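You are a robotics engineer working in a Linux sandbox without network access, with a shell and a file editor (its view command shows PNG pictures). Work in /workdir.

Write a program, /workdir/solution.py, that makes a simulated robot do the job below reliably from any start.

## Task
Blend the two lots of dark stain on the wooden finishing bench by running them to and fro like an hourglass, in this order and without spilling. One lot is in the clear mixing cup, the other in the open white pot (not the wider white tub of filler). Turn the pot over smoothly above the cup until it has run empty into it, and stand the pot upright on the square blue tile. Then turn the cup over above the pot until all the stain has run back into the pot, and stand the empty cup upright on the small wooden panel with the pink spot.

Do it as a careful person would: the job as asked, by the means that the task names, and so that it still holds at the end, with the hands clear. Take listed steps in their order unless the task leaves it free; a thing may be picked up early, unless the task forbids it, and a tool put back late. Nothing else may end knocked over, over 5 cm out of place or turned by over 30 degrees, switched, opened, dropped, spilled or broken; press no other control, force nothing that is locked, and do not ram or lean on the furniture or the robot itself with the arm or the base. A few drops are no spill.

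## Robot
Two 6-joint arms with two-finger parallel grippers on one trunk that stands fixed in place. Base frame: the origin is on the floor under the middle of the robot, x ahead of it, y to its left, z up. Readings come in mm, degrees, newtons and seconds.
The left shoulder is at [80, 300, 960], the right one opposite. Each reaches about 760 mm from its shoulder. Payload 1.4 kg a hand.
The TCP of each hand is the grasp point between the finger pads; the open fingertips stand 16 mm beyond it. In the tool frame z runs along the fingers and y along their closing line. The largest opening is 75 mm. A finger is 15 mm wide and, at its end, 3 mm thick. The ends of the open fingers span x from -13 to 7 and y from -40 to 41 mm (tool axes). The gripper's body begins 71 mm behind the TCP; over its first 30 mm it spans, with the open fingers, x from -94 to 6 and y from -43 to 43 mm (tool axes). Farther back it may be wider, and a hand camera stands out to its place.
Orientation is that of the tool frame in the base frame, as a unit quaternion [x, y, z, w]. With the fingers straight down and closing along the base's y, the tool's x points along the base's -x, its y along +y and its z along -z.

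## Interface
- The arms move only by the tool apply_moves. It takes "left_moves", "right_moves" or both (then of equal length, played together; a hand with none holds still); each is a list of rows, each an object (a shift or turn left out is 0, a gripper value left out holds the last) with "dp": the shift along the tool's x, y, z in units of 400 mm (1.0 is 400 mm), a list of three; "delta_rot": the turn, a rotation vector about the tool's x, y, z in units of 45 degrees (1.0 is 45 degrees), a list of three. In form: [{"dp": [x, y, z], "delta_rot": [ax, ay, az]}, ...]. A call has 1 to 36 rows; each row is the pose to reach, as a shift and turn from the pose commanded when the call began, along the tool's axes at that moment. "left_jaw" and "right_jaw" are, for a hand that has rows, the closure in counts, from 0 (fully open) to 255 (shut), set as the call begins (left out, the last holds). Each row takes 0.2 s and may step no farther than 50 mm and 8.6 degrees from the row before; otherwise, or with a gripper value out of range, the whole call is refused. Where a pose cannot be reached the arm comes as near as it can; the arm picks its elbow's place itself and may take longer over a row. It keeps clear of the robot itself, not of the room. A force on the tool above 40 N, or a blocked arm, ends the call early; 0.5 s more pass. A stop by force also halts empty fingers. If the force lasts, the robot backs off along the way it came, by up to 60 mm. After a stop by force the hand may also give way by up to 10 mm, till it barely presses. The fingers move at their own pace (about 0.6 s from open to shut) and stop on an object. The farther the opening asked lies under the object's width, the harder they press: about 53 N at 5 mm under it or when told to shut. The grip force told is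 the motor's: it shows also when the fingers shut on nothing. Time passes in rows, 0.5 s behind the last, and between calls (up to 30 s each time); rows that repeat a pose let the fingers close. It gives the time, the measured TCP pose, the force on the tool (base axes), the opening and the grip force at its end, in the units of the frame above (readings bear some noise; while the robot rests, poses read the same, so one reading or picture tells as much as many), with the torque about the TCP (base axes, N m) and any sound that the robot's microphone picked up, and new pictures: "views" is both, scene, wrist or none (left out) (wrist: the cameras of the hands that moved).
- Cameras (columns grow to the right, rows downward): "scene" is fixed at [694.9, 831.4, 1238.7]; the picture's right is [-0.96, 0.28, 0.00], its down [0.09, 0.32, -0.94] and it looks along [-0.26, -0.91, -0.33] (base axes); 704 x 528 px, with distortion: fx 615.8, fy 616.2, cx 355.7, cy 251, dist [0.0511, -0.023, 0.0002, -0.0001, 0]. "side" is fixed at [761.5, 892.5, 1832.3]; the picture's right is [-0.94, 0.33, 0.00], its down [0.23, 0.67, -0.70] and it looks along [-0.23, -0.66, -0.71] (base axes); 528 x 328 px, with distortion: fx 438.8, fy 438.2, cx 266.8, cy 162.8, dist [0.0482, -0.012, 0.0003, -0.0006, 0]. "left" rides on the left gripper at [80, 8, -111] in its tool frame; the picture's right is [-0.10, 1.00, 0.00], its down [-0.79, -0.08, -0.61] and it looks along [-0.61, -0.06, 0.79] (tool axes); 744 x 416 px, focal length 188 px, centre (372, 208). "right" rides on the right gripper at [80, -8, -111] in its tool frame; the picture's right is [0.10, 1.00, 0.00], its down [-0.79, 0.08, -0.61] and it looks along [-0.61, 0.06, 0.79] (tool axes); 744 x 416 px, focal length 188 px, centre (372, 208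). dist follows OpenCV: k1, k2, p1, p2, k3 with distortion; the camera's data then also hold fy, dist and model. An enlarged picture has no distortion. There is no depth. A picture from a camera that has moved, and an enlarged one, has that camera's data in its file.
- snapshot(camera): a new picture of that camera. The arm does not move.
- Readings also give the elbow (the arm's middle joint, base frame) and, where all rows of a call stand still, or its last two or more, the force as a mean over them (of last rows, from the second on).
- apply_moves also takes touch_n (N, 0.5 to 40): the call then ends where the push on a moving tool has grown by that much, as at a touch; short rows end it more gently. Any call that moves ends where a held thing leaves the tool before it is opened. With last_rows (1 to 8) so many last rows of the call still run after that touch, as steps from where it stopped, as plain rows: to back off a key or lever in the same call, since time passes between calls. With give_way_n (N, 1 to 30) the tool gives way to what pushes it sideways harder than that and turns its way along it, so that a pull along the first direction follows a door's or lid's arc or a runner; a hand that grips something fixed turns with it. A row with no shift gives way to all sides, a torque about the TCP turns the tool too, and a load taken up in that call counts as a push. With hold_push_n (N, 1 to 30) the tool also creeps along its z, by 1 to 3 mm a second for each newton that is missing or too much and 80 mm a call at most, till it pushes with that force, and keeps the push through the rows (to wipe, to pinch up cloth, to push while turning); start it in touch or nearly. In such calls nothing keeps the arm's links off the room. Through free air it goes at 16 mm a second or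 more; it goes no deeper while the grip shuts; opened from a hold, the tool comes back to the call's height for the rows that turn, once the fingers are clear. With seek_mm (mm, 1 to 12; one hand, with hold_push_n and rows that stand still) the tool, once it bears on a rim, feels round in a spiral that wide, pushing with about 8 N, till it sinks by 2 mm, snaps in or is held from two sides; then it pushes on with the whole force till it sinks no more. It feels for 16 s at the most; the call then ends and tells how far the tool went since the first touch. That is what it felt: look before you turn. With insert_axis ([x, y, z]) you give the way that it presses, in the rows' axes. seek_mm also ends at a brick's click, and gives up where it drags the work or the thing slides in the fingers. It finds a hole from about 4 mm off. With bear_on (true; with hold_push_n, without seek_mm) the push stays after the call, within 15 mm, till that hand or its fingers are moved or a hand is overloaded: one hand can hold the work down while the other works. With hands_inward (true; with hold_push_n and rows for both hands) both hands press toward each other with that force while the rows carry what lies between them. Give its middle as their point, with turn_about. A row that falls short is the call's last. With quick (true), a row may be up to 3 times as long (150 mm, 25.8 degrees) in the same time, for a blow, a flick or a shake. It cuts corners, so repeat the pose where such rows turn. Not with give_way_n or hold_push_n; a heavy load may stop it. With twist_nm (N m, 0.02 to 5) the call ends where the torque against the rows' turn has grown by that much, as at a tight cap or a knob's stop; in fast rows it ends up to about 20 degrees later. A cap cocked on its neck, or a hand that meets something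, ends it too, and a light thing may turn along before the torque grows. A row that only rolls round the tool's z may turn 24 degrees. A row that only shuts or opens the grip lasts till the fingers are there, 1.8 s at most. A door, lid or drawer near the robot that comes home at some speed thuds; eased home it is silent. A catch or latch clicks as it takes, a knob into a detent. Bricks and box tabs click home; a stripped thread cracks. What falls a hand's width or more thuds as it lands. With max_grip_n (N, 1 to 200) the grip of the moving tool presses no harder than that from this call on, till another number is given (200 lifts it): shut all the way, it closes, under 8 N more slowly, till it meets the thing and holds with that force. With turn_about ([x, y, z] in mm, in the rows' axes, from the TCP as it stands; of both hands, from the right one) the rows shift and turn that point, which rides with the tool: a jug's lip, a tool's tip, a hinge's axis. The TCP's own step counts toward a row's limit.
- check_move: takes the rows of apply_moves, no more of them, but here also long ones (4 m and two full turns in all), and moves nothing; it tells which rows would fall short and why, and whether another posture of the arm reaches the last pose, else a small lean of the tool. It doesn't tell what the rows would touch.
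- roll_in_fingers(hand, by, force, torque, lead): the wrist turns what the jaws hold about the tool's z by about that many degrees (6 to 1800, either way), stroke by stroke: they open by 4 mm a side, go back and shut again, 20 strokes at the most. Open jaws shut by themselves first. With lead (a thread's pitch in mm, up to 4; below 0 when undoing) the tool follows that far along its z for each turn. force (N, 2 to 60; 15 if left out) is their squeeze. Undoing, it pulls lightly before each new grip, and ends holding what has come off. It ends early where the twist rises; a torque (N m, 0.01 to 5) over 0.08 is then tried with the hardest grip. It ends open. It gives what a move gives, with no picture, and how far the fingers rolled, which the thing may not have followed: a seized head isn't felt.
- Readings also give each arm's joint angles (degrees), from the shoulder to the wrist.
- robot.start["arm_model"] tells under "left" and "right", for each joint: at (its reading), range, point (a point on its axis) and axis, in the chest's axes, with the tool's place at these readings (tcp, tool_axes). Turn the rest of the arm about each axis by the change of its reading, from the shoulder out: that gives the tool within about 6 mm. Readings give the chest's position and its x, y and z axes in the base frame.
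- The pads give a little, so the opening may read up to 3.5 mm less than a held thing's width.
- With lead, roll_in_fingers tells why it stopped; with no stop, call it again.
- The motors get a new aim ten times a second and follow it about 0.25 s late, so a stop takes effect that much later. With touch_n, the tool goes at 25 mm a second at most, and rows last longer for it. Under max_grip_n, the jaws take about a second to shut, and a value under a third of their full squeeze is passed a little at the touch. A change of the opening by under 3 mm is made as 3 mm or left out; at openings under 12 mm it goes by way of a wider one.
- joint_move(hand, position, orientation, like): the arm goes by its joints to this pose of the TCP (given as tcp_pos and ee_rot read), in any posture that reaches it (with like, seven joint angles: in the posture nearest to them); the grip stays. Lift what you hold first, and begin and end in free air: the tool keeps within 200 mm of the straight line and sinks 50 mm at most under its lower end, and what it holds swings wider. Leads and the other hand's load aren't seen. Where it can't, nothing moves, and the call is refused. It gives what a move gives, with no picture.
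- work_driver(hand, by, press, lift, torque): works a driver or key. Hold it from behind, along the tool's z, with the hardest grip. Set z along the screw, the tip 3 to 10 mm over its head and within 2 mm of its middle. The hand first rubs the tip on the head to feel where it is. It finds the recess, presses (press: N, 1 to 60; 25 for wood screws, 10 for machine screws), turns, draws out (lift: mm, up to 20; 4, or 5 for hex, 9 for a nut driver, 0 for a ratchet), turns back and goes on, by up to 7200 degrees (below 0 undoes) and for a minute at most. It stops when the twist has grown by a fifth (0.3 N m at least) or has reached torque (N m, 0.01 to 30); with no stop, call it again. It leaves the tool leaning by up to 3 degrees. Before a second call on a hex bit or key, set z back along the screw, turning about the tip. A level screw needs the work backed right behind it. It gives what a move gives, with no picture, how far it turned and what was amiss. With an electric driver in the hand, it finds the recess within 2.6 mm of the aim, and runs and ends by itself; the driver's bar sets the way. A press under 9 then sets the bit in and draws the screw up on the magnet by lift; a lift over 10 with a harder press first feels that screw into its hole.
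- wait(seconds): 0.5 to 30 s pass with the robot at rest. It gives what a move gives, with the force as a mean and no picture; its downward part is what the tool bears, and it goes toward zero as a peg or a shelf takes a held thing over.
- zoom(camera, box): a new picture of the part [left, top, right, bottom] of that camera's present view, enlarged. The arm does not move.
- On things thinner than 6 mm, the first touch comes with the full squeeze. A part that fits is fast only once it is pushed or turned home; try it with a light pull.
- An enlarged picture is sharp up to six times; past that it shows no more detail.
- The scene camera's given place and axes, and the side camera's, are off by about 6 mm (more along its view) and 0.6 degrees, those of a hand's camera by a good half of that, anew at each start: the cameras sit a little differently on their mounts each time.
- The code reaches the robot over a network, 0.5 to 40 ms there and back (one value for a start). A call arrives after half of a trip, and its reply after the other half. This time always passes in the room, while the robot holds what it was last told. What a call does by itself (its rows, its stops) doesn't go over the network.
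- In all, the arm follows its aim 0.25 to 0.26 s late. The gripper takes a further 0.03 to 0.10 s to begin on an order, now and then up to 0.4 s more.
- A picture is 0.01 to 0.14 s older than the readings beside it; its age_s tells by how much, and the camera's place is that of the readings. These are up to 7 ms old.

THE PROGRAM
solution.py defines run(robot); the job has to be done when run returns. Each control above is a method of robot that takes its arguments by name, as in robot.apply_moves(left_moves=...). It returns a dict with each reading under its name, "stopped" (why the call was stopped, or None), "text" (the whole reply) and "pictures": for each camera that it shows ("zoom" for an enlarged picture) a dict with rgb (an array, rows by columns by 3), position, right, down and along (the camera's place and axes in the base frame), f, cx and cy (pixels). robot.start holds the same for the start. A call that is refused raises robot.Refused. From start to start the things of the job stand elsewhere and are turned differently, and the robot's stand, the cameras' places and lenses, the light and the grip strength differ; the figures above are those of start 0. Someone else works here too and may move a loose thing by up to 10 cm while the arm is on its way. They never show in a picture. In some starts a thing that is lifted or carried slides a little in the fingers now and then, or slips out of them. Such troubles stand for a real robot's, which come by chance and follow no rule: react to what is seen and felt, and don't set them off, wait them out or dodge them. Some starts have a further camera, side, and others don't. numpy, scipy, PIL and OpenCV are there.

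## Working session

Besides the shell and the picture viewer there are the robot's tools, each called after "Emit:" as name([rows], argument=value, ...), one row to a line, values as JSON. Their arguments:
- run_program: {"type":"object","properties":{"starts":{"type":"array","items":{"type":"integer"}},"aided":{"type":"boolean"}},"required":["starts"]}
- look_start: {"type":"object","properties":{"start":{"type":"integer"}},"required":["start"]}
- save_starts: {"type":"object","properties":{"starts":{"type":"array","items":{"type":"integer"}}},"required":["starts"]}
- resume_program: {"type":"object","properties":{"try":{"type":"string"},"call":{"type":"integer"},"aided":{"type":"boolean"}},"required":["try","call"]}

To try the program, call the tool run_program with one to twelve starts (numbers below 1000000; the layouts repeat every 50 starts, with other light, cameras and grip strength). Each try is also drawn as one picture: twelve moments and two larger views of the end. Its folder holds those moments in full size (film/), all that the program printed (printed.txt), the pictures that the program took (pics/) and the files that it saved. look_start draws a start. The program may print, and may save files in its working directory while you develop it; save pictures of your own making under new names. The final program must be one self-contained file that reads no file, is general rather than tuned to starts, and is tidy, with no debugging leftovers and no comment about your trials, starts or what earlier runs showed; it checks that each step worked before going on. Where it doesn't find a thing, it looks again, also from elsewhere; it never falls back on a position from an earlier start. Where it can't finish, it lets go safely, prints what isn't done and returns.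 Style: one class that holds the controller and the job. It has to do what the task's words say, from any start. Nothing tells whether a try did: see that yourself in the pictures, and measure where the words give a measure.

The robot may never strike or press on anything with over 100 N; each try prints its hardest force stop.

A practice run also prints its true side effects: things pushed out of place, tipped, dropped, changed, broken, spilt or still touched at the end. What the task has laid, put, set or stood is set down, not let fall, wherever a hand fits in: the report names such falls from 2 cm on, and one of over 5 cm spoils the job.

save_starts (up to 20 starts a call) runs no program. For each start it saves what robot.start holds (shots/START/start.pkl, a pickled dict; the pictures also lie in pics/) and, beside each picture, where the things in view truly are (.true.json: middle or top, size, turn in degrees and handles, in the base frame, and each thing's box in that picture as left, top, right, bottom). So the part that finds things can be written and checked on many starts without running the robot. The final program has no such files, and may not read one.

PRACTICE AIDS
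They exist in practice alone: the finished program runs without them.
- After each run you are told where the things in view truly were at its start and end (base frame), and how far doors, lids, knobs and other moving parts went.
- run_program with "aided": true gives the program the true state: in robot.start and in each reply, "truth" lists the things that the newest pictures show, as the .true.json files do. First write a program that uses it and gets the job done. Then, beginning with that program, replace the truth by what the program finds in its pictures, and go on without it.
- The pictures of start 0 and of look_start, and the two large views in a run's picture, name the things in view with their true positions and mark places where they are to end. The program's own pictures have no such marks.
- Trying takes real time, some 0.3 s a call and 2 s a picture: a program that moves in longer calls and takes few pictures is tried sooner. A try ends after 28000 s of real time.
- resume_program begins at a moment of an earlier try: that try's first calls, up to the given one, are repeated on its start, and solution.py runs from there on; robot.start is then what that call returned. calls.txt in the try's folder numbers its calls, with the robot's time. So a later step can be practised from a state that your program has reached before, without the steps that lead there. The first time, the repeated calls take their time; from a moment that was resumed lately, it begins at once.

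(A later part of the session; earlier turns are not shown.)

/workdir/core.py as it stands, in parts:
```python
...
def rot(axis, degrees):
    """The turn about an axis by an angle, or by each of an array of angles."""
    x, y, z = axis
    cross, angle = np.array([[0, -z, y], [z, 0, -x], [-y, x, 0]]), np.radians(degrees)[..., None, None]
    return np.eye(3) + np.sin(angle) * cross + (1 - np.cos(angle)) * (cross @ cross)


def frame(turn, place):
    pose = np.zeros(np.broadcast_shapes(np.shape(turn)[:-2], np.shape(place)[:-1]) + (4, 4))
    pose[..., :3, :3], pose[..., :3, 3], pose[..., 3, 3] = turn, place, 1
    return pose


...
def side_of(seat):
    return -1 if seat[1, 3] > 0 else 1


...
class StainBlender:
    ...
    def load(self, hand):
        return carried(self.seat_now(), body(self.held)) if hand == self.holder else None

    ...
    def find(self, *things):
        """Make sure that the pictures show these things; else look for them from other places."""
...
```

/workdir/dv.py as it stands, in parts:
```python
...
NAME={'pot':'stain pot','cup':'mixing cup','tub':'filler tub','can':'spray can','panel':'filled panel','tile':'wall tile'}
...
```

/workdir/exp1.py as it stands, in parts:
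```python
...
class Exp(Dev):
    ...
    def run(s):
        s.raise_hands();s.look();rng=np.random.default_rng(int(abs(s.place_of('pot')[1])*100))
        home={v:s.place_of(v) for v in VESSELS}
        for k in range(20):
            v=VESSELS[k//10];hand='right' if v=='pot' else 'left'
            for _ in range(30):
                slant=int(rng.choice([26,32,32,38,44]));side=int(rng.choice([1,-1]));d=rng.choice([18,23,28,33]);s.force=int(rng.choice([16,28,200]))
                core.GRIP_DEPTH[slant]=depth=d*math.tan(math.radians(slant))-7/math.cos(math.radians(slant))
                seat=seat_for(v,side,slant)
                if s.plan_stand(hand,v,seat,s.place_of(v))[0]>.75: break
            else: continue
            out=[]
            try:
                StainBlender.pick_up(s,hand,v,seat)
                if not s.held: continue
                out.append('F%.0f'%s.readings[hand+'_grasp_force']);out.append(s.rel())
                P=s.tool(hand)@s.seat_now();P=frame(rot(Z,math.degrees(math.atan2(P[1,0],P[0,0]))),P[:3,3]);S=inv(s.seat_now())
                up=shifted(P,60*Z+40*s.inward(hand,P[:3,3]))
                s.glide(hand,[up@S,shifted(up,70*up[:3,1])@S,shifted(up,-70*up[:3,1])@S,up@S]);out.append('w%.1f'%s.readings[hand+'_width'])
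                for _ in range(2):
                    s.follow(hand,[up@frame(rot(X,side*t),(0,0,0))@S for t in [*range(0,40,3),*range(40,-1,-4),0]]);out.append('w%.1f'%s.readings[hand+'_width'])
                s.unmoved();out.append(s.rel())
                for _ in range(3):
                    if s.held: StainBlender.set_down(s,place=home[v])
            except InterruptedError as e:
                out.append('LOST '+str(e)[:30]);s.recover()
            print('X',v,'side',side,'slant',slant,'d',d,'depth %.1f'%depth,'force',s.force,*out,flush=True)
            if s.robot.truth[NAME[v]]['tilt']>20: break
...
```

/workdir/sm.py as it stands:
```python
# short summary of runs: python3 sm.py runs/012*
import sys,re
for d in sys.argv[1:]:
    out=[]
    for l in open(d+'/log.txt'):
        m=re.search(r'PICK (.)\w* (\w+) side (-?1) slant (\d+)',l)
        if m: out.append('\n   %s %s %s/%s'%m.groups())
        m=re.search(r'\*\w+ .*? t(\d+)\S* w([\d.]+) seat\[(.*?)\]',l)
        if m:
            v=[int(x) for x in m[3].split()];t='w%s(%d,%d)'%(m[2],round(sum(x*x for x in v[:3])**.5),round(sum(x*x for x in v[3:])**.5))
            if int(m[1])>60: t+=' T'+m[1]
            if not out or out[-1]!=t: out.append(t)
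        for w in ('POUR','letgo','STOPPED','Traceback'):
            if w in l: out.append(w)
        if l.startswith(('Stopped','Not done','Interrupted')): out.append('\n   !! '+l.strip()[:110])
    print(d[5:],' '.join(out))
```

Emit:
run_program(starts=[12,15,16,18,19,20,22,25,27,28,29,31], aided=true)

```text
start 12: the program ran to its end; ended at 302 s after 285 calls; force stops 0; side effects: none; picture: runs/015_start12/film.png
truly, at the start (base frame, mm): stain pot middle [613.0, -2.0, 900.0], turned -51.0 degrees; mixing cup middle [680.0, 119.0, 895.0], turned 180.0 degrees; wall tile middle [690.0, -246.0, 853.0], turned 153.0 degrees; filled panel middle [650.0, 259.0, 859.0], turned -90.0 degrees; spray can middle [610.0, -380.0, 933.0], turned 90.0 degrees; filler tub middle [610.0, 419.0, 900.0], turned -90.0 degrees; spray can button middle [610.0, -380.0, 1027.0], slid to -0.0 (shut 0.0, open 4.0); painted slat middle [770.0, 379.0, 860.0], turned -90.0 degrees; sanding drawer middle [694.0, -190.0, 663.0], slid to 0.0 (shut 0.0, open 360.0); mixer speed dial middle [710.0, 555.0, 905.0], turned to 0.0 degrees (shut 0.0, open 160.0)
truly, at the end (base frame, mm): stain pot middle [695.0, -247.0, 907.0], turned -69.0 degrees; mixing cup middle [652.0, 261.0, 913.0], turned -170.0 degrees; wall tile middle [690.0, -246.0, 853.0], turned 153.0 degrees; filled panel middle [650.0, 259.0, 859.0], turned -90.0 degrees; spray can button middle [610.0, -380.0, 1027.0], slid to -0.0 (shut 0.0, open 4.0); spray can middle [610.0, -380.0, 933.0], turned 90.0 degrees; filler tub middle [610.0, 419.0, 900.0], turned -90.0 degrees; hood fan switch middle [575.0, -530.0, 1378.0], turned to -0.0 degrees (shut 0.0, open 50.0)
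truly, parts that move: spray can button slides from 0 (shut) to 4 (open) mm: -0 at the start, -0 to -0 on the way, -0 at the end; sanding drawer slides from 0 (shut) to 360 (open) mm: 0 at the start, 0 to 0 on the way, 0 at the end; mixer speed dial turns from 0 (shut) to 160 (open) degrees: 0 at the start, 0 to 0 on the way, 0 at the end; hood fan switch turns from 0 (shut) to 50 (open) degrees: -0 at the start, -0 to -0 on the way, -0 at the end
The stain is blended; the pot stands on the tile and the cup on the panel.

start 15: the program ran to its end; ended at 294 s after 286 calls; force stops 0; side effects: none; picture: runs/015_start15/film.png
truly, at the start (base frame, mm): stain pot middle [592.0, 7.0, 900.0], turned 37.0 degrees; mixing cup middle [531.0, 155.0, 895.0], turned 102.0 degrees; wall tile middle [632.0, -162.0, 853.0], turned 147.0 degrees; filled panel middle [564.0, 312.0, 859.0], turned 175.0 degrees; spray can middle [560.0, -280.0, 933.0], turned 90.0 degrees; spray can button middle [560.0, -280.0, 1027.0], slid to -0.0 (shut 0.0, open 4.0); filler tub middle [560.0, 464.0, 900.0], turned -90.0 degrees; painted slat middle [720.0, 424.0, 860.0], turned -90.0 degrees; sanding drawer middle [644.0, -90.0, 663.0], slid to 0.0 (shut 0.0, open 360.0); wax tin middle [780.0, 204.0, 864.0], turned -90.0 degrees; painted slat middle [810.0, 424.0, 860.0], turned -90.0 degrees; mixer speed dial middle [660.0, 655.0, 905.0], turned to 0.0 degrees (shut 0.0, open 160.0)
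truly, at the end (base frame, mm): stain pot middle [635.0, -161.0, 907.0], turned 34.0 degrees; mixing cup middle [567.0, 311.0, 913.0], turned 107.0 degrees; wall tile middle [632.0, -162.0, 853.0], turned 147.0 degrees; filled panel middle [564.0, 312.0, 859.0], turned 175.0 degrees; spray can button middle [560.0, -280.0, 1027.0], slid to -0.0 (shut 0.0, open 4.0); spray can middle [560.0, -280.0, 933.0], turned 90.0 degrees; hood fan switch middle [525.0, -430.0, 1378.0], turned to -0.0 degrees (shut 0.0, open 50.0); filler tub middle [560.0, 464.0, 900.0], turned -90.0 degrees; painted slat middle [720.0, 424.0, 860.0], turned -90.0 degrees
truly, parts that move: spray can button slides from 0 (shut) to 4 (open) mm: -0 at the start, -0 to -0 on the way, -0 at the end; sanding drawer slides from 0 (shut) to 360 (open) mm: 0 at the start, 0 to 0 on the way, 0 at the end; mixer speed dial turns from 0 (shut) to 160 (open) degrees: 0 at the start, 0 to 0 on the way, 0 at the end; hood fan switch turns from 0 (shut) to 50 (open) degrees: -0 at the start, -0 to -0 on the way, -0 at the end
The stain is blended; the pot stands on the tile and the cup on the panel.

start 16: the program ran to its end; ended at 295 s after 287 calls; force stops 0; side effects: none; picture: runs/015_start16/film.png
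truly, at the start (base frame, mm): stain pot middle [613.0, 45.0, 900.0], turned -145.0 degrees; mixing cup middle [684.0, 170.0, 895.0], turned 173.0 degrees; wall tile middle [682.0, -120.0, 853.0], turned -141.0 degrees; filled panel middle [624.0, 308.0, 859.0], turned -12.0 degrees; spray can middle [610.0, -330.0, 933.0], turned 90.0 degrees; spray can button middle [610.0, -330.0, 1027.0], slid to -0.0 (shut 0.0, open 4.0); filler tub middle [610.0, 483.0, 900.0], turned -90.0 degrees; painted slat middle [770.0, 443.0, 860.0], turned -90.0 degrees; sanding drawer middle [694.0, -140.0, 663.0], slid to 0.0 (shut 0.0, open 360.0); mixer speed dial middle [710.0, 605.0, 905.0], turned to 0.0 degrees (shut 0.0, open 160.0); wax tin middle [830.0, 223.0, 864.0], turned -90.0 degrees
truly, at the end (base frame, mm): stain pot middle [683.0, -120.0, 907.0], turned 180.0 degrees; mixing cup middle [627.0, 311.0, 913.0], turned -164.0 degrees; wall tile middle [682.0, -120.0, 853.0], turned -141.0 degrees; filled panel middle [624.0, 308.0, 859.0], turned -12.0 degrees; spray can button middle [610.0, -330.0, 1027.0], slid to -0.0 (shut 0.0, open 4.0); spray can middle [610.0, -330.0, 933.0], turned 90.0 degrees; hood fan switch middle [575.0, -480.0, 1378.0], turned to -0.0 degrees (shut 0.0, open 50.0); filler tub middle [610.0, 483.0, 900.0], turned -90.0 degrees
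truly, parts that move: spray can button slides from 0 (shut) to 4 (open) mm: -0 at the start, -0 to -0 on the way, -0 at the end; sanding drawer slides from 0 (shut) to 360 (open) mm: 0 at the start, 0 to 0 on the way, 0 at the end; mixer speed dial turns from 0 (shut) to 160 (open) degrees: 0 at the start, 0 to 0 on the way, 0 at the end; hood fan switch turns from 0 (shut) to 50 (open) degrees: -0 at the start, -0 to -0 on the way, -0 at the end
The stain is blended; the pot stands on the tile and the cup on the panel.

start 18: the program ran to its end; ended at 236 s after 232 calls; force stops 0; side effects: none; picture: runs/015_start18/film.png
truly, at the start (base frame, mm): stain pot middle [610.0, -15.0, 900.0], turned 72.0 degrees; mixing cup middle [570.0, 121.0, 895.0], turned -49.0 degrees; wall tile middle [521.0, -161.0, 853.0], turned -97.0 degrees; filled panel middle [552.0, 302.0, 859.0], turned 110.0 degrees; spray can middle [560.0, -280.0, 933.0], turned 90.0 degrees; spray can button middle [560.0, -280.0, 1027.0], slid to -0.0 (shut 0.0, open 4.0); filler tub middle [516.0, 500.0, 900.0], turned -90.0 degrees; painted slat middle [676.0, 460.0, 860.0], turned -90.0 degrees; wax tin middle [736.0, 240.0, 864.0], turned -90.0 degrees; sanding drawer middle [644.0, -90.0, 663.0], slid to 0.0 (shut 0.0, open 360.0); painted slat middle [766.0, 460.0, 860.0], turned -90.0 degrees; oil dish middle [756.0, 100.0, 873.0], turned -180.0 degrees; primer dish middle [756.0, -60.0, 873.0], turned -180.0 degrees; mixer speed dial middle [660.0, 655.0, 905.0], turned to 0.0 degrees (shut 0.0, open 160.0)
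truly, at the end (base frame, mm): stain pot middle [521.0, -156.0, 907.0], turned 48.0 degrees; mixing cup middle [554.0, 303.0, 913.0], turned -8.0 degrees; wall tile middle [521.0, -161.0, 853.0], turned -97.0 degrees; filled panel middle [552.0, 302.0, 859.0], turned 110.0 degrees; spray can button middle [560.0, -280.0, 1027.0], slid to -0.0 (shut 0.0, open 4.0); spray can middle [560.0, -280.0, 933.0], turned 90.0 degrees; hood fan switch middle [525.0, -430.0, 1378.0], turned to -0.0 degrees (shut 0.0, open 50.0); filler tub middle [516.0, 500.0, 900.0], turned -90.0 degrees; painted slat middle [676.0, 460.0, 860.0], turned -90.0 degrees; wax tin middle [736.0, 240.0, 864.0], turned -90.0 degrees
truly, parts that move: spray can button slides from 0 (shut) to 4 (open) mm: -0 at the start, -0 to -0 on the way, -0 at the end; sanding drawer slides from 0 (shut) to 360 (open) mm: 0 at the start, 0 to 0 on the way, 0 at the end; mixer speed dial turns from 0 (shut) to 160 (open) degrees: 0 at the start, 0 to 0 on the way, 0 at the end; hood fan switch turns from 0 (shut) to 50 (open) degrees: -0 at the start, -0 to -0 on the way, -0 at the end
The stain is blended; the pot stands on the tile and the cup on the panel.

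start 19: the program ran to its end; ended at 303 s after 290 calls; force stops 0; side effects: none; picture: runs/015_start19/film.png
truly, at the start (base frame, mm): stain pot middle [570.0, 14.0, 900.0], turned -16.0 degrees; mixing cup middle [702.0, 86.0, 895.0], turned -70.0 degrees; wall tile middle [600.0, -221.0, 853.0], turned -61.0 degrees; filled panel middle [628.0, 278.0, 859.0], turned 162.0 degrees; spray can middle [610.0, -380.0, 933.0], turned 90.0 degrees; filler tub middle [610.0, 435.0, 900.0], turned -90.0 degrees; spray can button middle [610.0, -380.0, 1028.0], slid to -0.0 (shut 0.0, open 4.0); painted slat middle [770.0, 395.0, 860.0], turned -90.0 degrees; sanding drawer middle [694.0, -190.0, 663.0], slid to 0.0 (shut 0.0, open 360.0); mixer speed dial middle [710.0, 555.0, 905.0], turned to 0.0 degrees (shut 0.0, open 160.0)
truly, at the end (base frame, mm): stain pot middle [604.0, -222.0, 907.0], turned -12.0 degrees; mixing cup middle [640.0, 279.0, 913.0], turned -21.0 degrees; wall tile middle [600.0, -221.0, 853.0], turned -61.0 degrees; filled panel middle [628.0, 278.0, 859.0], turned 162.0 degrees; spray can button middle [610.0, -380.0, 1028.0], slid to -0.0 (shut 0.0, open 4.0); spray can middle [610.0, -380.0, 933.0], turned 90.0 degrees; filler tub middle [610.0, 435.0, 900.0], turned -90.0 degrees; hood fan switch middle [575.0, -530.0, 1378.0], turned to -0.0 degrees (shut 0.0, open 50.0)
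truly, parts that move: spray can button slides from 0 (shut) to 4 (open) mm: -0 at the start, -0 to -0 on the way, -0 at the end; sanding drawer slides from 0 (shut) to 360 (open) mm: 0 at the start, 0 to 0 on the way, 0 at the end; mixer speed dial turns from 0 (shut) to 160 (open) degrees: 0 at the start, 0 to 0 on the way, 0 at the end; hood fan switch turns from 0 (shut) to 50 (open) degrees: -0 at the start, -0 to -0 on the way, -0 at the end
The stain is blended; the pot stands on the tile and the cup on the panel.

start 20: the program ran to its end; ended at 233 s after 228 calls; force stops 0; side effects: none; picture: runs/015_start20/film.png
truly, at the start (base frame, mm): stain pot middle [613.0, -22.0, 900.0], turned 15.0 degrees; mixing cup middle [578.0, 115.0, 895.0], turned 167.0 degrees; wall tile middle [526.0, -255.0, 853.0], turned 36.0 degrees; filled panel middle [572.0, 286.0, 859.0], turned 179.0 degrees; spray can middle [560.0, -380.0, 933.0], turned 90.0 degrees; filler tub middle [560.0, 444.0, 900.0], turned -90.0 degrees; spray can button middle [560.0, -380.0, 1028.0], slid to -0.0 (shut 0.0, open 4.0); painted slat middle [720.0, 404.0, 860.0], turned -90.0 degrees; sanding drawer middle [644.0, -190.0, 663.0], slid to 0.0 (shut 0.0, open 360.0); mixer speed dial middle [660.0, 555.0, 905.0], turned to 0.0 degrees (shut 0.0, open 160.0); wax tin middle [780.0, 184.0, 864.0], turned -90.0 degrees; painted slat middle [810.0, 404.0, 860.0], turned -90.0 degrees; primer dish middle [800.0, -116.0, 873.0], turned -180.0 degrees
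truly, at the end (base frame, mm): stain pot middle [530.0, -252.0, 907.0], turned -21.0 degrees; mixing cup middle [574.0, 287.0, 913.0], turned -169.0 degrees; wall tile middle [526.0, -255.0, 853.0], turned 35.0 degrees; filled panel middle [572.0, 286.0, 859.0], turned 179.0 degrees; spray can button middle [560.0, -380.0, 1028.0], slid to -0.0 (shut 0.0, open 4.0); spray can middle [560.0, -380.0, 933.0], turned 90.0 degrees; filler tub middle [560.0, 444.0, 900.0], turned -90.0 degrees; hood fan switch middle [525.0, -530.0, 1378.0], turned to -0.0 degrees (shut 0.0, open 50.0); mixer speed dial middle [660.0, 555.0, 905.0], turned to 0.0 degrees (shut 0.0, open 160.0); painted slat middle [720.0, 404.0, 860.0], turned -90.0 degrees
truly, parts that move: spray can button slides from 0 (shut) to 4 (open) mm: -0 at the start, -0 to -0 on the way, -0 at the end; sanding drawer slides from 0 (shut) to 360 (open) mm: 0 at the start, 0 to 0 on the way, 0 at the end; mixer speed dial turns from 0 (shut) to 160 (open) degrees: 0 at the start, 0 to 0 on the way, 0 at the end; hood fan switch turns from 0 (shut) to 50 (open) degrees: -0 at the start, -0 to -0 on the way, -0 at the end
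The stain is blended; the pot stands on the tile and the cup on the panel.

start 22: the program ran to its end; ended at 308 s after 300 calls; force stops 0; side effects: none; picture: runs/015_start22/film.png
truly, at the start (base frame, mm): stain pot middle [583.0, -11.0, 900.0], turned 167.0 degrees; mixing cup middle [588.0, 134.0, 895.0], turned -83.0 degrees; wall tile middle [649.0, -160.0, 853.0], turned 77.0 degrees; filled panel middle [557.0, 307.0, 859.0], turned -87.0 degrees; spray can middle [560.0, -330.0, 933.0], turned 90.0 degrees; spray can button middle [560.0, -330.0, 1027.0], slid to -0.0 (shut 0.0, open 4.0); filler tub middle [560.0, 478.0, 900.0], turned -90.0 degrees; painted slat middle [720.0, 438.0, 860.0], turned -90.0 degrees; sanding drawer middle [644.0, -140.0, 663.0], slid to 0.0 (shut 0.0, open 360.0); wax tin middle [780.0, 218.0, 864.0], turned -90.0 degrees; mixer speed dial middle [660.0, 605.0, 905.0], turned to 0.0 degrees (shut 0.0, open 160.0); painted slat middle [810.0, 438.0, 860.0], turned -90.0 degrees
truly, at the end (base frame, mm): stain pot middle [652.0, -159.0, 907.0], turned 154.0 degrees; mixing cup middle [560.0, 309.0, 913.0], turned -32.0 degrees; wall tile middle [649.0, -160.0, 853.0], turned 77.0 degrees; filled panel middle [557.0, 307.0, 859.0], turned -87.0 degrees; spray can button middle [560.0, -330.0, 1027.0], slid to -0.0 (shut 0.0, open 4.0); spray can middle [560.0, -330.0, 933.0], turned 90.0 degrees; hood fan switch middle [525.0, -480.0, 1378.0], turned to -0.0 degrees (shut 0.0, open 50.0); filler tub middle [560.0, 478.0, 900.0], turned -90.0 degrees; painted slat middle [720.0, 438.0, 860.0], turned -90.0 degrees
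truly, parts that move: spray can button slides from 0 (shut) to 4 (open) mm: -0 at the start, -0 to -0 on the way, -0 at the end; sanding drawer slides from 0 (shut) to 360 (open) mm: 0 at the start, 0 to 0 on the way, 0 at the end; mixer speed dial turns from 0 (shut) to 160 (open) degrees: 0 at the start, 0 to 0 on the way, 0 at the end; hood fan switch turns from 0 (shut) to 50 (open) degrees: -0 at the start, -0 to -0 on the way, -0 at the end
The stain is blended; the pot stands on the tile and the cup on the panel.

start 25: the program ran to its end; ended at 299 s after 287 calls; force stops 0; side effects: none; picture: runs/015_start25/film.png
truly, at the start (base frame, mm): stain pot middle [565.0, 35.0, 900.0], turned -178.0 degrees; mixing cup middle [698.0, 92.0, 895.0], turned -93.0 degrees; wall tile middle [668.0, -102.0, 853.0], turned 80.0 degrees; filled panel middle [563.0, 260.0, 859.0], turned -14.0 degrees; spray can middle [560.0, -330.0, 933.0], turned 90.0 degrees; spray can button middle [560.0, -330.0, 1027.0], slid to -0.0 (shut 0.0, open 4.0); filler tub middle [593.0, 450.0, 900.0], turned -90.0 degrees; sanding drawer middle [644.0, -140.0, 663.0], slid to 0.0 (shut 0.0, open 360.0); painted slat middle [753.0, 410.0, 860.0], turned -90.0 degrees; mixer speed dial middle [660.0, 605.0, 905.0], turned to 0.0 degrees (shut 0.0, open 160.0); wax tin middle [813.0, 190.0, 864.0], turned -90.0 degrees; paint brush middle [840.0, -290.0, 858.0], turned 0.0 degrees
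truly, at the end (base frame, mm): stain pot middle [672.0, -102.0, 907.0], turned 128.0 degrees; mixing cup middle [569.0, 262.0, 913.0], turned -51.0 degrees; wall tile middle [668.0, -102.0, 853.0], turned 80.0 degrees; filled panel middle [563.0, 260.0, 859.0], turned -14.0 degrees; spray can button middle [560.0, -330.0, 1027.0], slid to -0.0 (shut 0.0, open 4.0); spray can middle [560.0, -330.0, 933.0], turned 90.0 degrees; hood fan switch middle [525.0, -480.0, 1378.0], turned to -0.0 degrees (shut 0.0, open 50.0); filler tub middle [593.0, 450.0, 900.0], turned -90.0 degrees
truly, parts that move: spray can button slides from 0 (shut) to 4 (open) mm: -0 at the start, -0 to -0 on the way, -0 at the end; sanding drawer slides from 0 (shut) to 360 (open) mm: 0 at the start, 0 to 0 on the way, 0 at the end; mixer speed dial turns from 0 (shut) to 160 (open) degrees: 0 at the start, 0 to 0 on the way, 0 at the end; hood fan switch turns from 0 (shut) to 50 (open) degrees: -0 at the start, -0 to -0 on the way, -0 at the end
The stain is blended; the pot stands on the tile and the cup on the panel.

start 27: the program ran to its end; ended at 294 s after 276 calls; force stops 0; side effects: none; picture: runs/015_start27/film.png
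truly, at the start (base frame, mm): stain pot middle [602.0, 31.0, 900.0], turned 179.0 degrees; mixing cup middle [533.0, 202.0, 895.0], turned 163.0 degrees; wall tile middle [579.0, -175.0, 853.0], turned -81.0 degrees; filled panel middle [600.0, 379.0, 859.0], turned -90.0 degrees; spray can middle [560.0, -280.0, 933.0], turned 90.0 degrees; spray can button middle [560.0, -280.0, 1027.0], slid to -0.0 (shut 0.0, open 4.0); filler tub middle [560.0, 539.0, 900.0], turned -90.0 degrees; painted slat middle [720.0, 499.0, 860.0], turned -90.0 degrees; wax tin middle [780.0, 279.0, 864.0], turned -90.0 degrees; sanding drawer middle [644.0, -90.0, 663.0], slid to 0.0 (shut 0.0, open 360.0); oil dish middle [800.0, 139.0, 873.0], turned -180.0 degrees; mixer speed dial middle [660.0, 655.0, 905.0], turned to 0.0 degrees (shut 0.0, open 160.0)
truly, at the end (base frame, mm): stain pot middle [582.0, -177.0, 907.0], turned 144.0 degrees; mixing cup middle [603.0, 379.0, 913.0], turned 172.0 degrees; wall tile middle [579.0, -175.0, 853.0], turned -81.0 degrees; filled panel middle [600.0, 379.0, 859.0], turned -90.0 degrees; spray can button middle [560.0, -280.0, 1027.0], slid to -0.0 (shut 0.0, open 4.0); spray can middle [560.0, -280.0, 933.0], turned 90.0 degrees; hood fan switch middle [525.0, -430.0, 1378.0], turned to -0.0 degrees (shut 0.0, open 50.0); filler tub middle [560.0, 539.0, 900.0], turned -90.0 degrees
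truly, parts that move: spray can button slides from 0 (shut) to 4 (open) mm: -0 at the start, -0 to -0 on the way, -0 at the end; sanding drawer slides from 0 (shut) to 360 (open) mm: 0 at the start, 0 to 0 on the way, 0 at the end; mixer speed dial turns from 0 (shut) to 160 (open) degrees: 0 at the start, 0 to 0 on the way, 0 at the end; hood fan switch turns from 0 (shut) to 50 (open) degrees: -0 at the start, -0 to -0 on the way, -0 at the end
The stain is blended; the pot stands on the tile and the cup on the panel.

start 28: the program ran to its end; ended at 253 s after 240 calls; force stops 0; side effects: measuring cup tipped; spilled 120 ml or g; something was spilt; picture: runs/015_start28/film.png
truly, at the start (base frame, mm): stain pot middle [589.0, -61.0, 900.0], turned 160.0 degrees; mixing cup middle [743.0, 144.0, 895.0], turned 2.0 degrees; wall tile middle [715.0, -208.0, 853.0], turned 44.0 degrees; filled panel middle [582.0, 186.0, 859.0], turned -99.0 degrees; spray can middle [610.0, -380.0, 933.0], turned 90.0 degrees; filler tub middle [641.0, 400.0, 900.0], turned -90.0 degrees; spray can button middle [610.0, -380.0, 1027.0], slid to -0.0 (shut 0.0, open 4.0); sanding drawer middle [694.0, -190.0, 663.0], slid to 0.0 (shut 0.0, open 360.0); mixer speed dial middle [710.0, 555.0, 905.0], turned to 0.0 degrees (shut 0.0, open 160.0); painted slat middle [801.0, 360.0, 860.0], turned -90.0 degrees
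truly, at the end (base frame, mm): stain pot middle [722.0, -207.0, 907.0], turned -176.0 degrees; mixing cup middle [-283.0, 1525.0, 39.0], turned -105.0 degrees; wall tile middle [716.0, -208.0, 853.0], turned 43.0 degrees; filled panel middle [582.0, 186.0, 859.0], turned -99.0 degrees; spray can button middle [610.0, -380.0, 1027.0], slid to -0.0 (shut 0.0, open 4.0); spray can middle [610.0, -380.0, 933.0], turned 90.0 degrees; filler tub middle [641.0, 400.0, 900.0], turned -90.0 degrees; hood fan switch middle [575.0, -530.0, 1378.0], turned to -0.0 degrees (shut 0.0, open 50.0)
truly, parts that move: spray can button slides from 0 (shut) to 4 (open) mm: -0 at the start, -0 to -0 on the way, -0 at the end; sanding drawer slides from 0 (shut) to 360 (open) mm: 0 at the start, 0 to 0 on the way, 0 at the end; mixer speed dial turns from 0 (shut) to 160 (open) degrees: 0 at the start, 0 to 0 on the way, 0 at the end; hood fan switch turns from 0 (shut) to 50 (open) degrees: -0 at the start, -0 to -0 on the way, -0 at the end
  call 224 apply_moves STOPPED stopped in row 7 (right hand): the held thing left the tool; the commanded pose is now the measured one | clock: 238.7 
Interrupted: stopped in row 7 (right hand): the held thing left the tool; the commanded pose is now the measured one
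Stopped: the cup cannot be taken and poured from where the things stand
Not done: pour the cup into the pot; stand the cup on the panel

start 29: the program ran to its end; ended at 9 s after 7 calls; force stops 0; side effects: none; picture: runs/015_start29/film.png
truly, at the start (base frame, mm): stain pot middle [612.0, 14.0, 900.0], turned 164.0 degrees; mixing cup middle [747.0, 20.0, 895.0], turned -154.0 degrees; wall tile middle [581.0, -220.0, 853.0], turned 93.0 degrees; filled panel middle [671.0, 264.0, 859.0], turned 0.0 degrees; spray can middle [610.0, -330.0, 933.0], turned 90.0 degrees; spray can button middle [610.0, -330.0, 1027.0], slid to -0.0 (shut 0.0, open 4.0); filler tub middle [647.0, 450.0, 900.0], turned -90.0 degrees; sanding drawer middle [694.0, -140.0, 663.0], slid to 0.0 (shut 0.0, open 360.0); painted slat middle [807.0, 410.0, 860.0], turned -90.0 degrees; mixer speed dial middle [710.0, 605.0, 905.0], turned to 0.0 degrees (shut 0.0, open 160.0)
truly, at the end (base frame, mm): stain pot middle [612.0, 14.0, 900.0], turned 164.0 degrees; mixing cup middle [747.0, 20.0, 895.0], turned -154.0 degrees; wall tile middle [581.0, -220.0, 853.0], turned 93.0 degrees; filled panel middle [671.0, 264.0, 859.0], turned 0.0 degrees; spray can button middle [610.0, -330.0, 1027.0], slid to -0.0 (shut 0.0, open 4.0); spray can middle [610.0, -330.0, 933.0], turned 90.0 degrees; hood fan switch middle [575.0, -480.0, 1378.0], turned to -0.0 degrees (shut 0.0, open 50.0); filler tub middle [647.0, 450.0, 900.0], turned -90.0 degrees
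truly, parts that move: spray can button slides from 0 (shut) to 4 (open) mm: -0 at the start, -0 to -0 on the way, -0 at the end; sanding drawer slides from 0 (shut) to 360 (open) mm: 0 at the start, 0 to 0 on the way, 0 at the end; mixer speed dial turns from 0 (shut) to 160 (open) degrees: 0 at the start, 0 to 0 on the way, 0 at the end; hood fan switch turns from 0 (shut) to 50 (open) degrees: -0 at the start, -0 to -0 on the way, -0 at the end
Stopped: the pot cannot be taken and poured from where the things stand
Not done: pour the pot into the cup; stand the pot on the tile; pour the cup into the pot; stand the cup on the panel

start 31: the program ran to its end; ended at 303 s after 310 calls; force stops 0; side effects: none; picture: runs/015_start31/film.png
truly, at the start (base frame, mm): stain pot middle [635.0, -61.0, 900.0], turned -62.0 degrees; mixing cup middle [635.0, 82.0, 895.0], turned -136.0 degrees; wall tile middle [630.0, -205.0, 853.0], turned -1.0 degrees; filled panel middle [595.0, 218.0, 859.0], turned 1.0 degrees; spray can middle [560.0, -330.0, 933.0], turned 90.0 degrees; filler tub middle [560.0, 398.0, 900.0], turned -90.0 degrees; spray can button middle [560.0, -330.0, 1027.0], slid to -0.0 (shut 0.0, open 4.0); painted slat middle [720.0, 358.0, 860.0], turned -90.0 degrees; sanding drawer middle [644.0, -140.0, 663.0], slid to 0.0 (shut 0.0, open 360.0); mixer speed dial middle [660.0, 605.0, 905.0], turned to 0.0 degrees (shut 0.0, open 160.0); wax tin middle [780.0, 138.0, 864.0], turned -90.0 degrees; painted slat middle [810.0, 358.0, 860.0], turned -90.0 degrees; primer dish middle [800.0, -162.0, 873.0], turned -180.0 degrees
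truly, at the end (base frame, mm): stain pot middle [635.0, -203.0, 907.0], turned -110.0 degrees; mixing cup middle [598.0, 218.0, 913.0], turned -113.0 degrees; wall tile middle [630.0, -205.0, 853.0], turned -1.0 degrees; filled panel middle [595.0, 218.0, 859.0], turned 1.0 degrees; spray can button middle [560.0, -330.0, 1027.0], slid to -0.0 (shut 0.0, open 4.0); spray can middle [560.0, -330.0, 933.0], turned 90.0 degrees; filler tub middle [560.0, 398.0, 900.0], turned -90.0 degrees; hood fan switch middle [525.0, -480.0, 1378.0], turned to -0.0 degrees (shut 0.0, open 50.0); painted slat middle [720.0, 358.0, 860.0], turned -90.0 degrees
truly, parts that move: spray can button slides from 0 (shut) to 4 (open) mm: -0 at the start, -0 to -0 on the way, -0 at the end; sanding drawer slides from 0 (shut) to 360 (open) mm: 0 at the start, 0 to 0 on the way, 0 at the end; mixer speed dial turns from 0 (shut) to 160 (open) degrees: 0 at the start, 0 to 0 on the way, 0 at the end; hood fan switch turns from 0 (shut) to 50 (open) degrees: -0 at the start, -0 to -0 on the way, -0 at the end
  call 167 apply_moves STOPPED stopped in row 7 (right hand): the held thing left the tool; the commanded pose is now the measured one | clock: 166.3 
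Interrupted: stopped in row 7 (right hand): the held thing left the tool; the commanded pose is now the measured one
The stain is blended; the pot stands on the tile and the cup on the panel.
```

```bash
cd /workdir; python3 sm.py runs/015*; cat runs/015_start28/log.txt | cut -c1-200 | tail -22; cat runs/015_start29/log.txt
```

```text
015_start12 
   l cup -1/26 w5.9(3,2) w5.9(3,3) w5.5(3,4) letgo 
   r pot -1/32 w6.2(1,3) w6.2(1,4) POUR w6.2(1,4) w6.2(2,4) w5.9(2,2) T118 w5.1(4,4) w5.1(5,4) letgo 
   r cup -1/32 w7.0(2,1) POUR w7.0(3,2) w7.0(2,2) w6.2(2,2) T113 w5.5(4,4) w5.5(5,4) w5.5(4,3) letgo 
   l cup -1/38 w5.9(4,4) w5.9(3,4) w5.9(4,5) letgo
015_start15 
   l cup -1/38 w5.9(3,1) w5.9(2,1) w5.9(2,2) w5.9(4,3) letgo 
   r pot 1/32 w7.2(2,1) w7.0(2,1) POUR w7.0(2,3) w7.0(2,2) w6.5(2,2) T109 w6.5(2,2) w6.5(4,3) w6.5(3,3) letgo 
   r cup -1/32 w7.2(3,3) w7.2(2,3) POUR w7.0(3,4) w7.0(2,4) w6.2(4,5) T117 w6.1(4,5) w5.9(5,4) letgo 
   l cup -1/44 w5.5(4,3) w5.5(4,2) w5.5(4,3) letgo
015_start16 
   l cup 1/38 w6.0(2,4) w6.0(2,5) w6.0(3,4) letgo 
   r pot -1/15 w4.8(7,7) w4.8(8,8) POUR w4.8(8,8) w4.8(7,7) T110 w4.8(7,9) w4.8(8,9) letgo 
   r cup -1/20 w5.7(4,5) POUR w5.7(4,5) w5.4(4,5) w5.1(4,5) T117 w5.1(3,5) w5.1(4,6) letgo 
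   l cup 1/38 w6.3(2,3) w6.3(2,4) w6.3(3,4) letgo
015_start18 
   r pot -1/20 w6.8(4,3) w5.5(7,5) POUR w5.5(6,4) w5.2(6,4) T114 w5.2(7,4) w5.2(8,6) letgo 
   r cup 1/26 w6.2(6,4) w6.2(6,5) POUR w6.2(6,5) w6.2(7,4) w5.7(6,3) T113 w5.7(6,5) w5.7(6,3) w5.7(6,4) letgo 
   l cup 1/44 w6.5(0,1) w6.5(1,1) w6.5(2,3) w6.5(2,2) letgo
015_start19 
   l cup -1/26 w5.5(5,4) w5.5(6,4) w5.5(3,2) w5.5(5,4) letgo 
   r pot 1/32 w5.9(0,1) w5.5(2,2) POUR w5.2(6,2) w4.4(6,2) T114 w4.4(6,3) w4.4(7,2) w4.4(8,2) letgo 
   r cup 1/26 w7.8(3,2) w7.4(3,2) POUR w7.4(3,1) w7.4(4,2) w7.0(5,2) T115 w7.0(3,2) w7.0(4,2) w6.7(4,3) letgo 
   l cup -1/38 w5.5(4,5) w5.5(3,4) letgo
015_start20 
   r pot -1/26 w6.3(4,4) POUR w6.3(4,4) w6.3(3,4) w5.8(3,4) T114 w5.8(3,4) w5.8(3,5) w5.8(4,5) letgo 
   r cup 1/32 w8.7(2,3) w8.5(2,3) POUR w8.4(3,6) w8.4(3,5) w7.8(7,7) T112 w7.6(7,6) w7.6(4,3) letgo 
   l cup -1/44 w6.0(3,2) w6.0(3,3) w6.0(2,3) letgo
015_start22 
   l cup 1/44 w6.8(3,5) w6.7(4,4) w6.7(4,5) letgo 
   r pot -1/26 w7.6(1,1) w7.4(1,1) POUR w7.4(1,1) w7.1(2,1) T109 w7.0(2,2) w7.0(2,1) w6.8(2,1) letgo 
   r cup -1/32 w7.0(1,1) w7.0(0,2) POUR w7.0(1,2) w6.2(1,2) T118 w6.2(1,2) w6.2(1,3) w6.2(1,2) letgo 
   l cup 1/44 
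   l cup 1/44 w6.7(2,3) w6.7(2,4) w6.7(2,2) letgo
015_start25 
   l cup 1/26 w4.1(3,2) w3.7(5,4) w3.7(6,4) letgo 
   r pot -1/32 w7.0(1,2) w7.0(2,2) POUR w7.0(3,3) w6.3(5,3) w5.9(5,4) T113 w5.5(7,4) w5.5(9,5) letgo 
   r cup -1/26 w5.5(4,2) w5.5(6,3) POUR w5.5(4,3) w5.5(4,4) w5.2(6,7) T114 w5.2(6,9) w5.2(4,5) w5.2(5,6) letgo 
   l cup 1/44 w4.8(2,2) w4.8(2,3) w4.8(2,1) w4.8(2,2) letgo
015_start27 
   l cup -1/44 w6.8(1,2) w6.8(2,1) letgo 
   r pot 1/32 w9.9(1,5) w9.9(2,6) POUR w9.9(1,5) w9.9(2,6) w9.2(4,6) T111 w9.2(2,5) w9.2(1,5) letgo 
   r cup 1/20 w8.4(2,2) w8.4(3,2) POUR w8.1(3,2) w8.1(3,3) w7.7(4,3) T108 w7.7(2,3) w7.5(2,1) w7.5(3,1) letgo 
   l cup -1/44 w6.4(1,2) w6.4(2,2) w6.2(2,1) w6.2(2,2) letgo
015_start28 
   l cup -1/26 w6.2(2,4) w6.0(3,4) letgo 
   r pot -1/32 w7.1(2,2) w7.0(2,1) POUR w7.0(2,1) w7.0(1,1) w6.2(5,1) T110 w6.2(5,2) w6.2(5,1) letgo 
   r pot -1/26 w6.7(1,1) w5.7(5,2) w5.7(5,3) letgo 
   r cup -1/26 w6.3(3,3) STOPPED 
   !! Interrupted: stopped in row 7 (right hand): the held thing left the tool; the commanded pose is now the measur letgo 
   !! Stopped: the cup cannot be taken and poured from where the things stand 
   !! Not done: pour the cup into the pot; stand the cup on the panel
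015_start29 
   !! Stopped: the pot cannot be taken and poured from where the things stand 
   !! Not done: pour the pot into the cup; stand the pot on the tile; pour the cup into the pot; stand the cup on th
015_start31 
   l cup 1/38 w5.9(3,1) w5.7(2,1) w5.7(2,2) letgo 
   r pot -1/32 w4.9(2,8) POUR w4.5(4,10) w4.3(4,11) T114 w4.3(4,11) w4.3(5,11) w4.3(5,13) letgo 
   r cup -1/32 w7.0(2,1) STOPPED 
   !! Interrupted: stopped in row 7 (right hand): the held thing left the tool; the commanded pose is now the measur letgo 
   r cup -1/32 w6.9(2,1) w6.7(1,1) POUR w6.0(4,2) w5.9(4,3) w5.3(3,4) T118 w5.0(4,4) w5.0(6,4) letgo 
   l cup 1/44 w4.8(3,3) w4.8(3,2) letgo
[151 167s] look 20 pot [6 5] 7/9/8/3 | cup [8 3] 5/3/3/0 | tile [7 5] 3/3/6/6 | panel [5 4] 8/8/10/8 st41
[157 171s] look 21 pot [6 5] 7/3/8/3 | cup [8 4] 5/1/2/1 | tile [8 5] 3/3/6/6 | panel [5 4] 8/10/9/7 st40
[165 178s] look 22 *pot [6 5 -1] t1/1 w6.7 seat[0 -1 0 0 -1 0] 7/6/7/3 | cup [8 5] 5/1/0/2 | tile [8 5] 0/5/6/6 | panel [5 4] 8/6/10/7 st59
[171 182s] look 23 *pot [6 5 -1] t1/1 w6.7 seat[1 -1 0 0 0 1] 6/4/8/2 | cup [8 5] 3/1/0/1 | tile [8 5] 0/2/7/7 | panel [5 4] 7/10/9/7 st41
[171 182s] SET tile None
[177 191s] look 24 *pot [8 4 -2] t4/4 w5.7 seat[1 -5 2 0 0 2] 5/5/6/4 | cup [8 3] 5/0/8/0 | tile [8 5] 7/0/7/5 | panel [5 4] 8/0/9/7 st38
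[187 199s] look 25 *pot [8 6 -1] t0/0 w5.7 seat[2 -4 2 0 1 3] 6/4/7/4 | cup [9 2] 5/0/8/0 | tile [8 5] 4/2/4/3 | panel [5 4] 7/0/10/7 st40
[195 208s] letgo [ 728.  -201.7  854.8]
[203 216s] look 26 pot [8 5] 5/5/7/6 | cup [8 5] 5/4/8/4 | tile [8 5] 3/2/4/3 | panel [5 4] 7/10/10/8 st11
[203 216s] PICK right cup side -1 slant 26 at [ 592.9 -184.3  850. ]
[209 224s] look 27 pot [8 5] 5/4/7/6 | cup [8 5] 4/7/8/3 | tile [8 5] 3/2/4/3 | panel [5 4] 8/7/10/7 st11
[215 228s] look 28 pot [8 5] 5/2/7/6 | cup [8 5] 5/4/8/3 | tile [8 5] 2/3/4/3 | panel [5 4] 8/0/9/7 st11
[223 235s] look 29 pot [8 5] 5/3/7/6 | *cup [8 4 -1] t3/3 w6.3 seat[0 -1 3 -2 0 2] 5/6/8/2 | tile [8 5] 2/2/4/3 | panel [5 4] 7/0/10/7 st23
  call 224 apply_moves STOPPED stopped in row 7 (right hand): the held thing left the tool; the commanded pose is now the measured one | clock: 238.7 left_tcp_pos: [402.5, 298.8, 1130.9] left_ee_rot: 
Interrupted: stopped in row 7 (right hand): the held thing left the tool; the commanded pose is now the measured one
[224 239s] letgo [ 603.4 -180.7  922.6]
  call 225 ['heard: thud, thud, thud']
  call 226 ['heard: thud, thud, thud']
[232 245s] look 30 pot [8 5] 5/6/7/6 | cup [ 738 -1722] T84 -2/0/-1/3 | tile [7 5] 3/5/4/3 | panel [5 4] 8/8/9/7 st21
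[239 251s] look 31 pot [8 6] 5/6/7/6 | cup [1091 -982] T84 -2/6/1/3 | tile [8 5] 3/5/4/3 | panel [5 4] 9/5/9/7 st58
Stopped: the cup cannot be taken and poured from where the things stand
Not done: pour the cup into the pot; stand the cup on the panel
[7 9s] look 1 pot [1 6] 8/6/3/1 | cup [4 5] 6/6/3/0 | tile [2 2] 8/8/9/8 | panel [0 4] 8/4/10/5 st20
Stopped: the pot cannot be taken and poured from where the things stand
Not done: pour the pot into the cup; stand the pot on the tile; pour the cup into the pot; stand the cup on the panel
```

View /workdir/runs/015_start28/film.png

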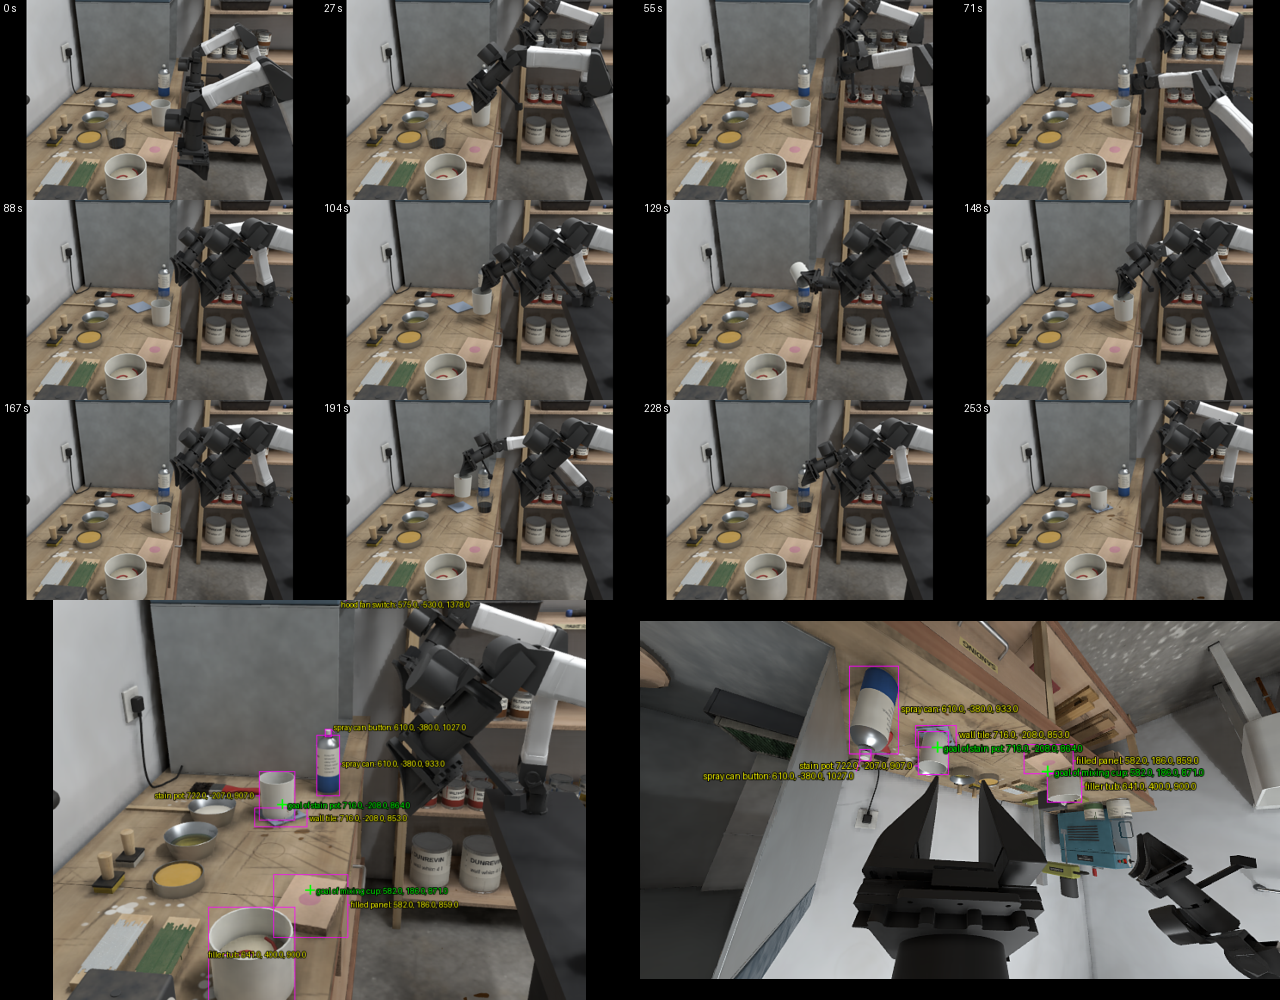

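```bash
cd /workdir && grep -l "left the tool" runs/*/log.txt runs/*/printed.txt 2>/dev/null; cat exp1.py; python3 - <<'E'
from dv import *
import re
for d in sorted(glob.glob('runs/01[2-5]*')):
    try: C=pickle.load(open(d+'/calls.pkl','rb'))
    except Exception as e: continue
    for k,(n,name,a,r) in enumerate(C):
        if r.get('stopped') and 'left the tool' in r['stopped']:
            h='left' if 'left_moves' in a else 'right'
            p0=C[k-1][3];print(d,n,h,len(a[h+'_moves']),r['stopped'][:20],'w',p0[h+'_width'],'F',p0[h+'_grasp_force'],'dz',(np.array(r[h+'_tcp_pos'])-p0[h+'_tcp_pos']).round(), r['text'][r['text'].find('heard'):][:40] if 'heard' in r['text'] else '')
            L=[(pickle.load(open(f,'rb'))) for f in sorted(glob.glob(d+'/look*.pkl'))]
            b=[l for l in L if l[3]<n];a2=[l for l in L if l[3]>n]
            if b and a2:
                v=b[-1][0]['held'];t0=b[-1][2][NAME[v]];t1=a2[0][2][NAME[v]];seat=b[-1][0]['seat']
                T=frame(Rotation.from_quat(p0[h+'_ee_rot']).as_matrix(),p0[h+'_tcp_pos']);hd=math.degrees(math.atan2(T[1,2],T[0,2]))
                mv=np.array(t1['centre'])-t0['centre']
                print('    ',v,b[-1][0]['lots'],'side',side_of(seat),'slant',round(math.degrees(math.asin(-T[2,2]))),'from',t0['centre'],'moved',mv,'in heading frame',rot(Z,-hd)@mv,'tilt',t1['tilt'],'yaw',t1['yaw']-t0['yaw'])
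E
```

```text
runs/011_start11/log.txt
runs/011_start2/log.txt
runs/011_start5/log.txt
runs/014_start0/log.txt
runs/014_start11/log.txt
runs/014_start7/log.txt
runs/015_start28/log.txt
runs/015_start31/log.txt
runs/011_start11/printed.txt
runs/011_start2/printed.txt
runs/011_start5/printed.txt
runs/014_start0/printed.txt
runs/014_start11/printed.txt
runs/014_start7/printed.txt
runs/015_start28/printed.txt
runs/015_start31/printed.txt
from dev import *
import dev
class Exp(Dev):
    force=200
    def take_in(s): StainBlender.take_in(s)
    def work_jaws(s,hand,counts):
        k={'max_grip_n':s.force} if counts>250 else {}
        s.send(hand,[s.command[hand]]*(8 if counts>250 else 5),**{hand+'_jaw':counts},**k)
    def rel(s):
        t=s.robot.truth.get(NAME[s.held]);st=s.state[s.at['seat']]
        return 'w%.1f/%d,%d,%d'%(s.readings[s.holder+'_width'],round(st[0]),round(st[1]),round(st[5]))
    def run(s):
        s.raise_hands();s.look();rng=np.random.default_rng(int(abs(s.place_of('pot')[1])*100))
        home={v:s.place_of(v) for v in VESSELS}
        for k in range(20):
            v=VESSELS[k//10];hand='right' if v=='pot' else 'left'
            for _ in range(30):
                slant=int(rng.choice([26,32,32,38,44]));side=int(rng.choice([1,-1]));d=rng.choice([18,23,28,33]);s.force=int(rng.choice([16,28,200]))
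                core.GRIP_DEPTH[slant]=depth=d*math.tan(math.radians(slant))-7/math.cos(math.radians(slant))
                seat=seat_for(v,side,slant)
                if s.plan_stand(hand,v,seat,s.place_of(v))[0]>.75: break
            else: continue
            out=[]
            try:
                StainBlender.pick_up(s,hand,v,seat)
                if not s.held: continue
                out.append('F%.0f'%s.readings[hand+'_grasp_force']);out.append(s.rel())
                P=s.tool(hand)@s.seat_now();P=frame(rot(Z,math.degrees(math.atan2(P[1,0],P[0,0]))),P[:3,3]);S=inv(s.seat_now())
                up=shifted(P,60*Z+40*s.inward(hand,P[:3,3]))
                s.glide(hand,[up@S,shifted(up,70*up[:3,1])@S,shifted(up,-70*up[:3,1])@S,up@S]);out.append('w%.1f'%s.readings[hand+'_width'])
                for _ in range(2):
                    s.follow(hand,[up@frame(rot(X,side*t),(0,0,0))@S for t in [*range(0,40,3),*range(40,-1,-4),0]]);out.append('w%.1f'%s.readings[hand+'_width'])
                s.unmoved();out.append(s.rel())
                for _ in range(3):
                    if s.held: StainBlender.set_down(s,place=home[v])
            except InterruptedError as e:
                out.append('LOST '+str(e)[:30]);s.recover()
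            print('X',v,'side',side,'slant',slant,'d',d,'depth %.1f'%depth,'force',s.force,*out,flush=True)
            if s.robot.truth[NAME[v]]['tilt']>20: break
def run(robot): dev.main(robot,Exp)
runs/014_start0 154 right 30 stopped in row 7 (ri w 6.3 F 18.9 dz [-30. -18.  75.] 
runs/014_start0 1076 left 30 stopped in row 4 (le w 3.1 F 25.4 dz [-20.   7.  45.] heard: thud
stopped in row 4 (left hand)
runs/014_start11 321 right 10 stopped in row 6 (ri w 7.5 F 32.8 dz [-8. -2. 55.] 
runs/014_start11 523 right 10 stopped in row 9 (ri w 5.2 F 51.6 dz [-18.  -8.  75.] 
runs/014_start7 28 right 10 stopped in row 8 (ri w 4.9 F 24.4 dz [-22. -11.  72.] 
runs/014_start7 420 right 30 stopped in row 4 (ri w 5.5 F 16.0 dz [-20. -13.  58.] heard: thud
stopped in row 4 (right hand
runs/015_start28 224 right 9 stopped in row 7 (ri w 6.3 F 60.1 dz [ 0.  1. 72.] 
     cup {'pot': 0, 'cup': 2} side -1 slant 27 from [590.0, -186.0, 897.0] moved [-873. 1711. -858.] in heading frame [-569.9 1834.4 -858. ] tilt 84 yaw -66.0
runs/015_start31 167 right 9 stopped in row 7 (ri w 7.0 F 50.2 dz [-9. -1. 65.] 
     cup {'pot': 0, 'cup': 2} side -1 slant 34 from [560.0, 37.0, 896.0] moved [ 15. -20.  -1.] in heading frame [  3.5 -24.8  -1. ] tilt 0 yaw 2.0
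```

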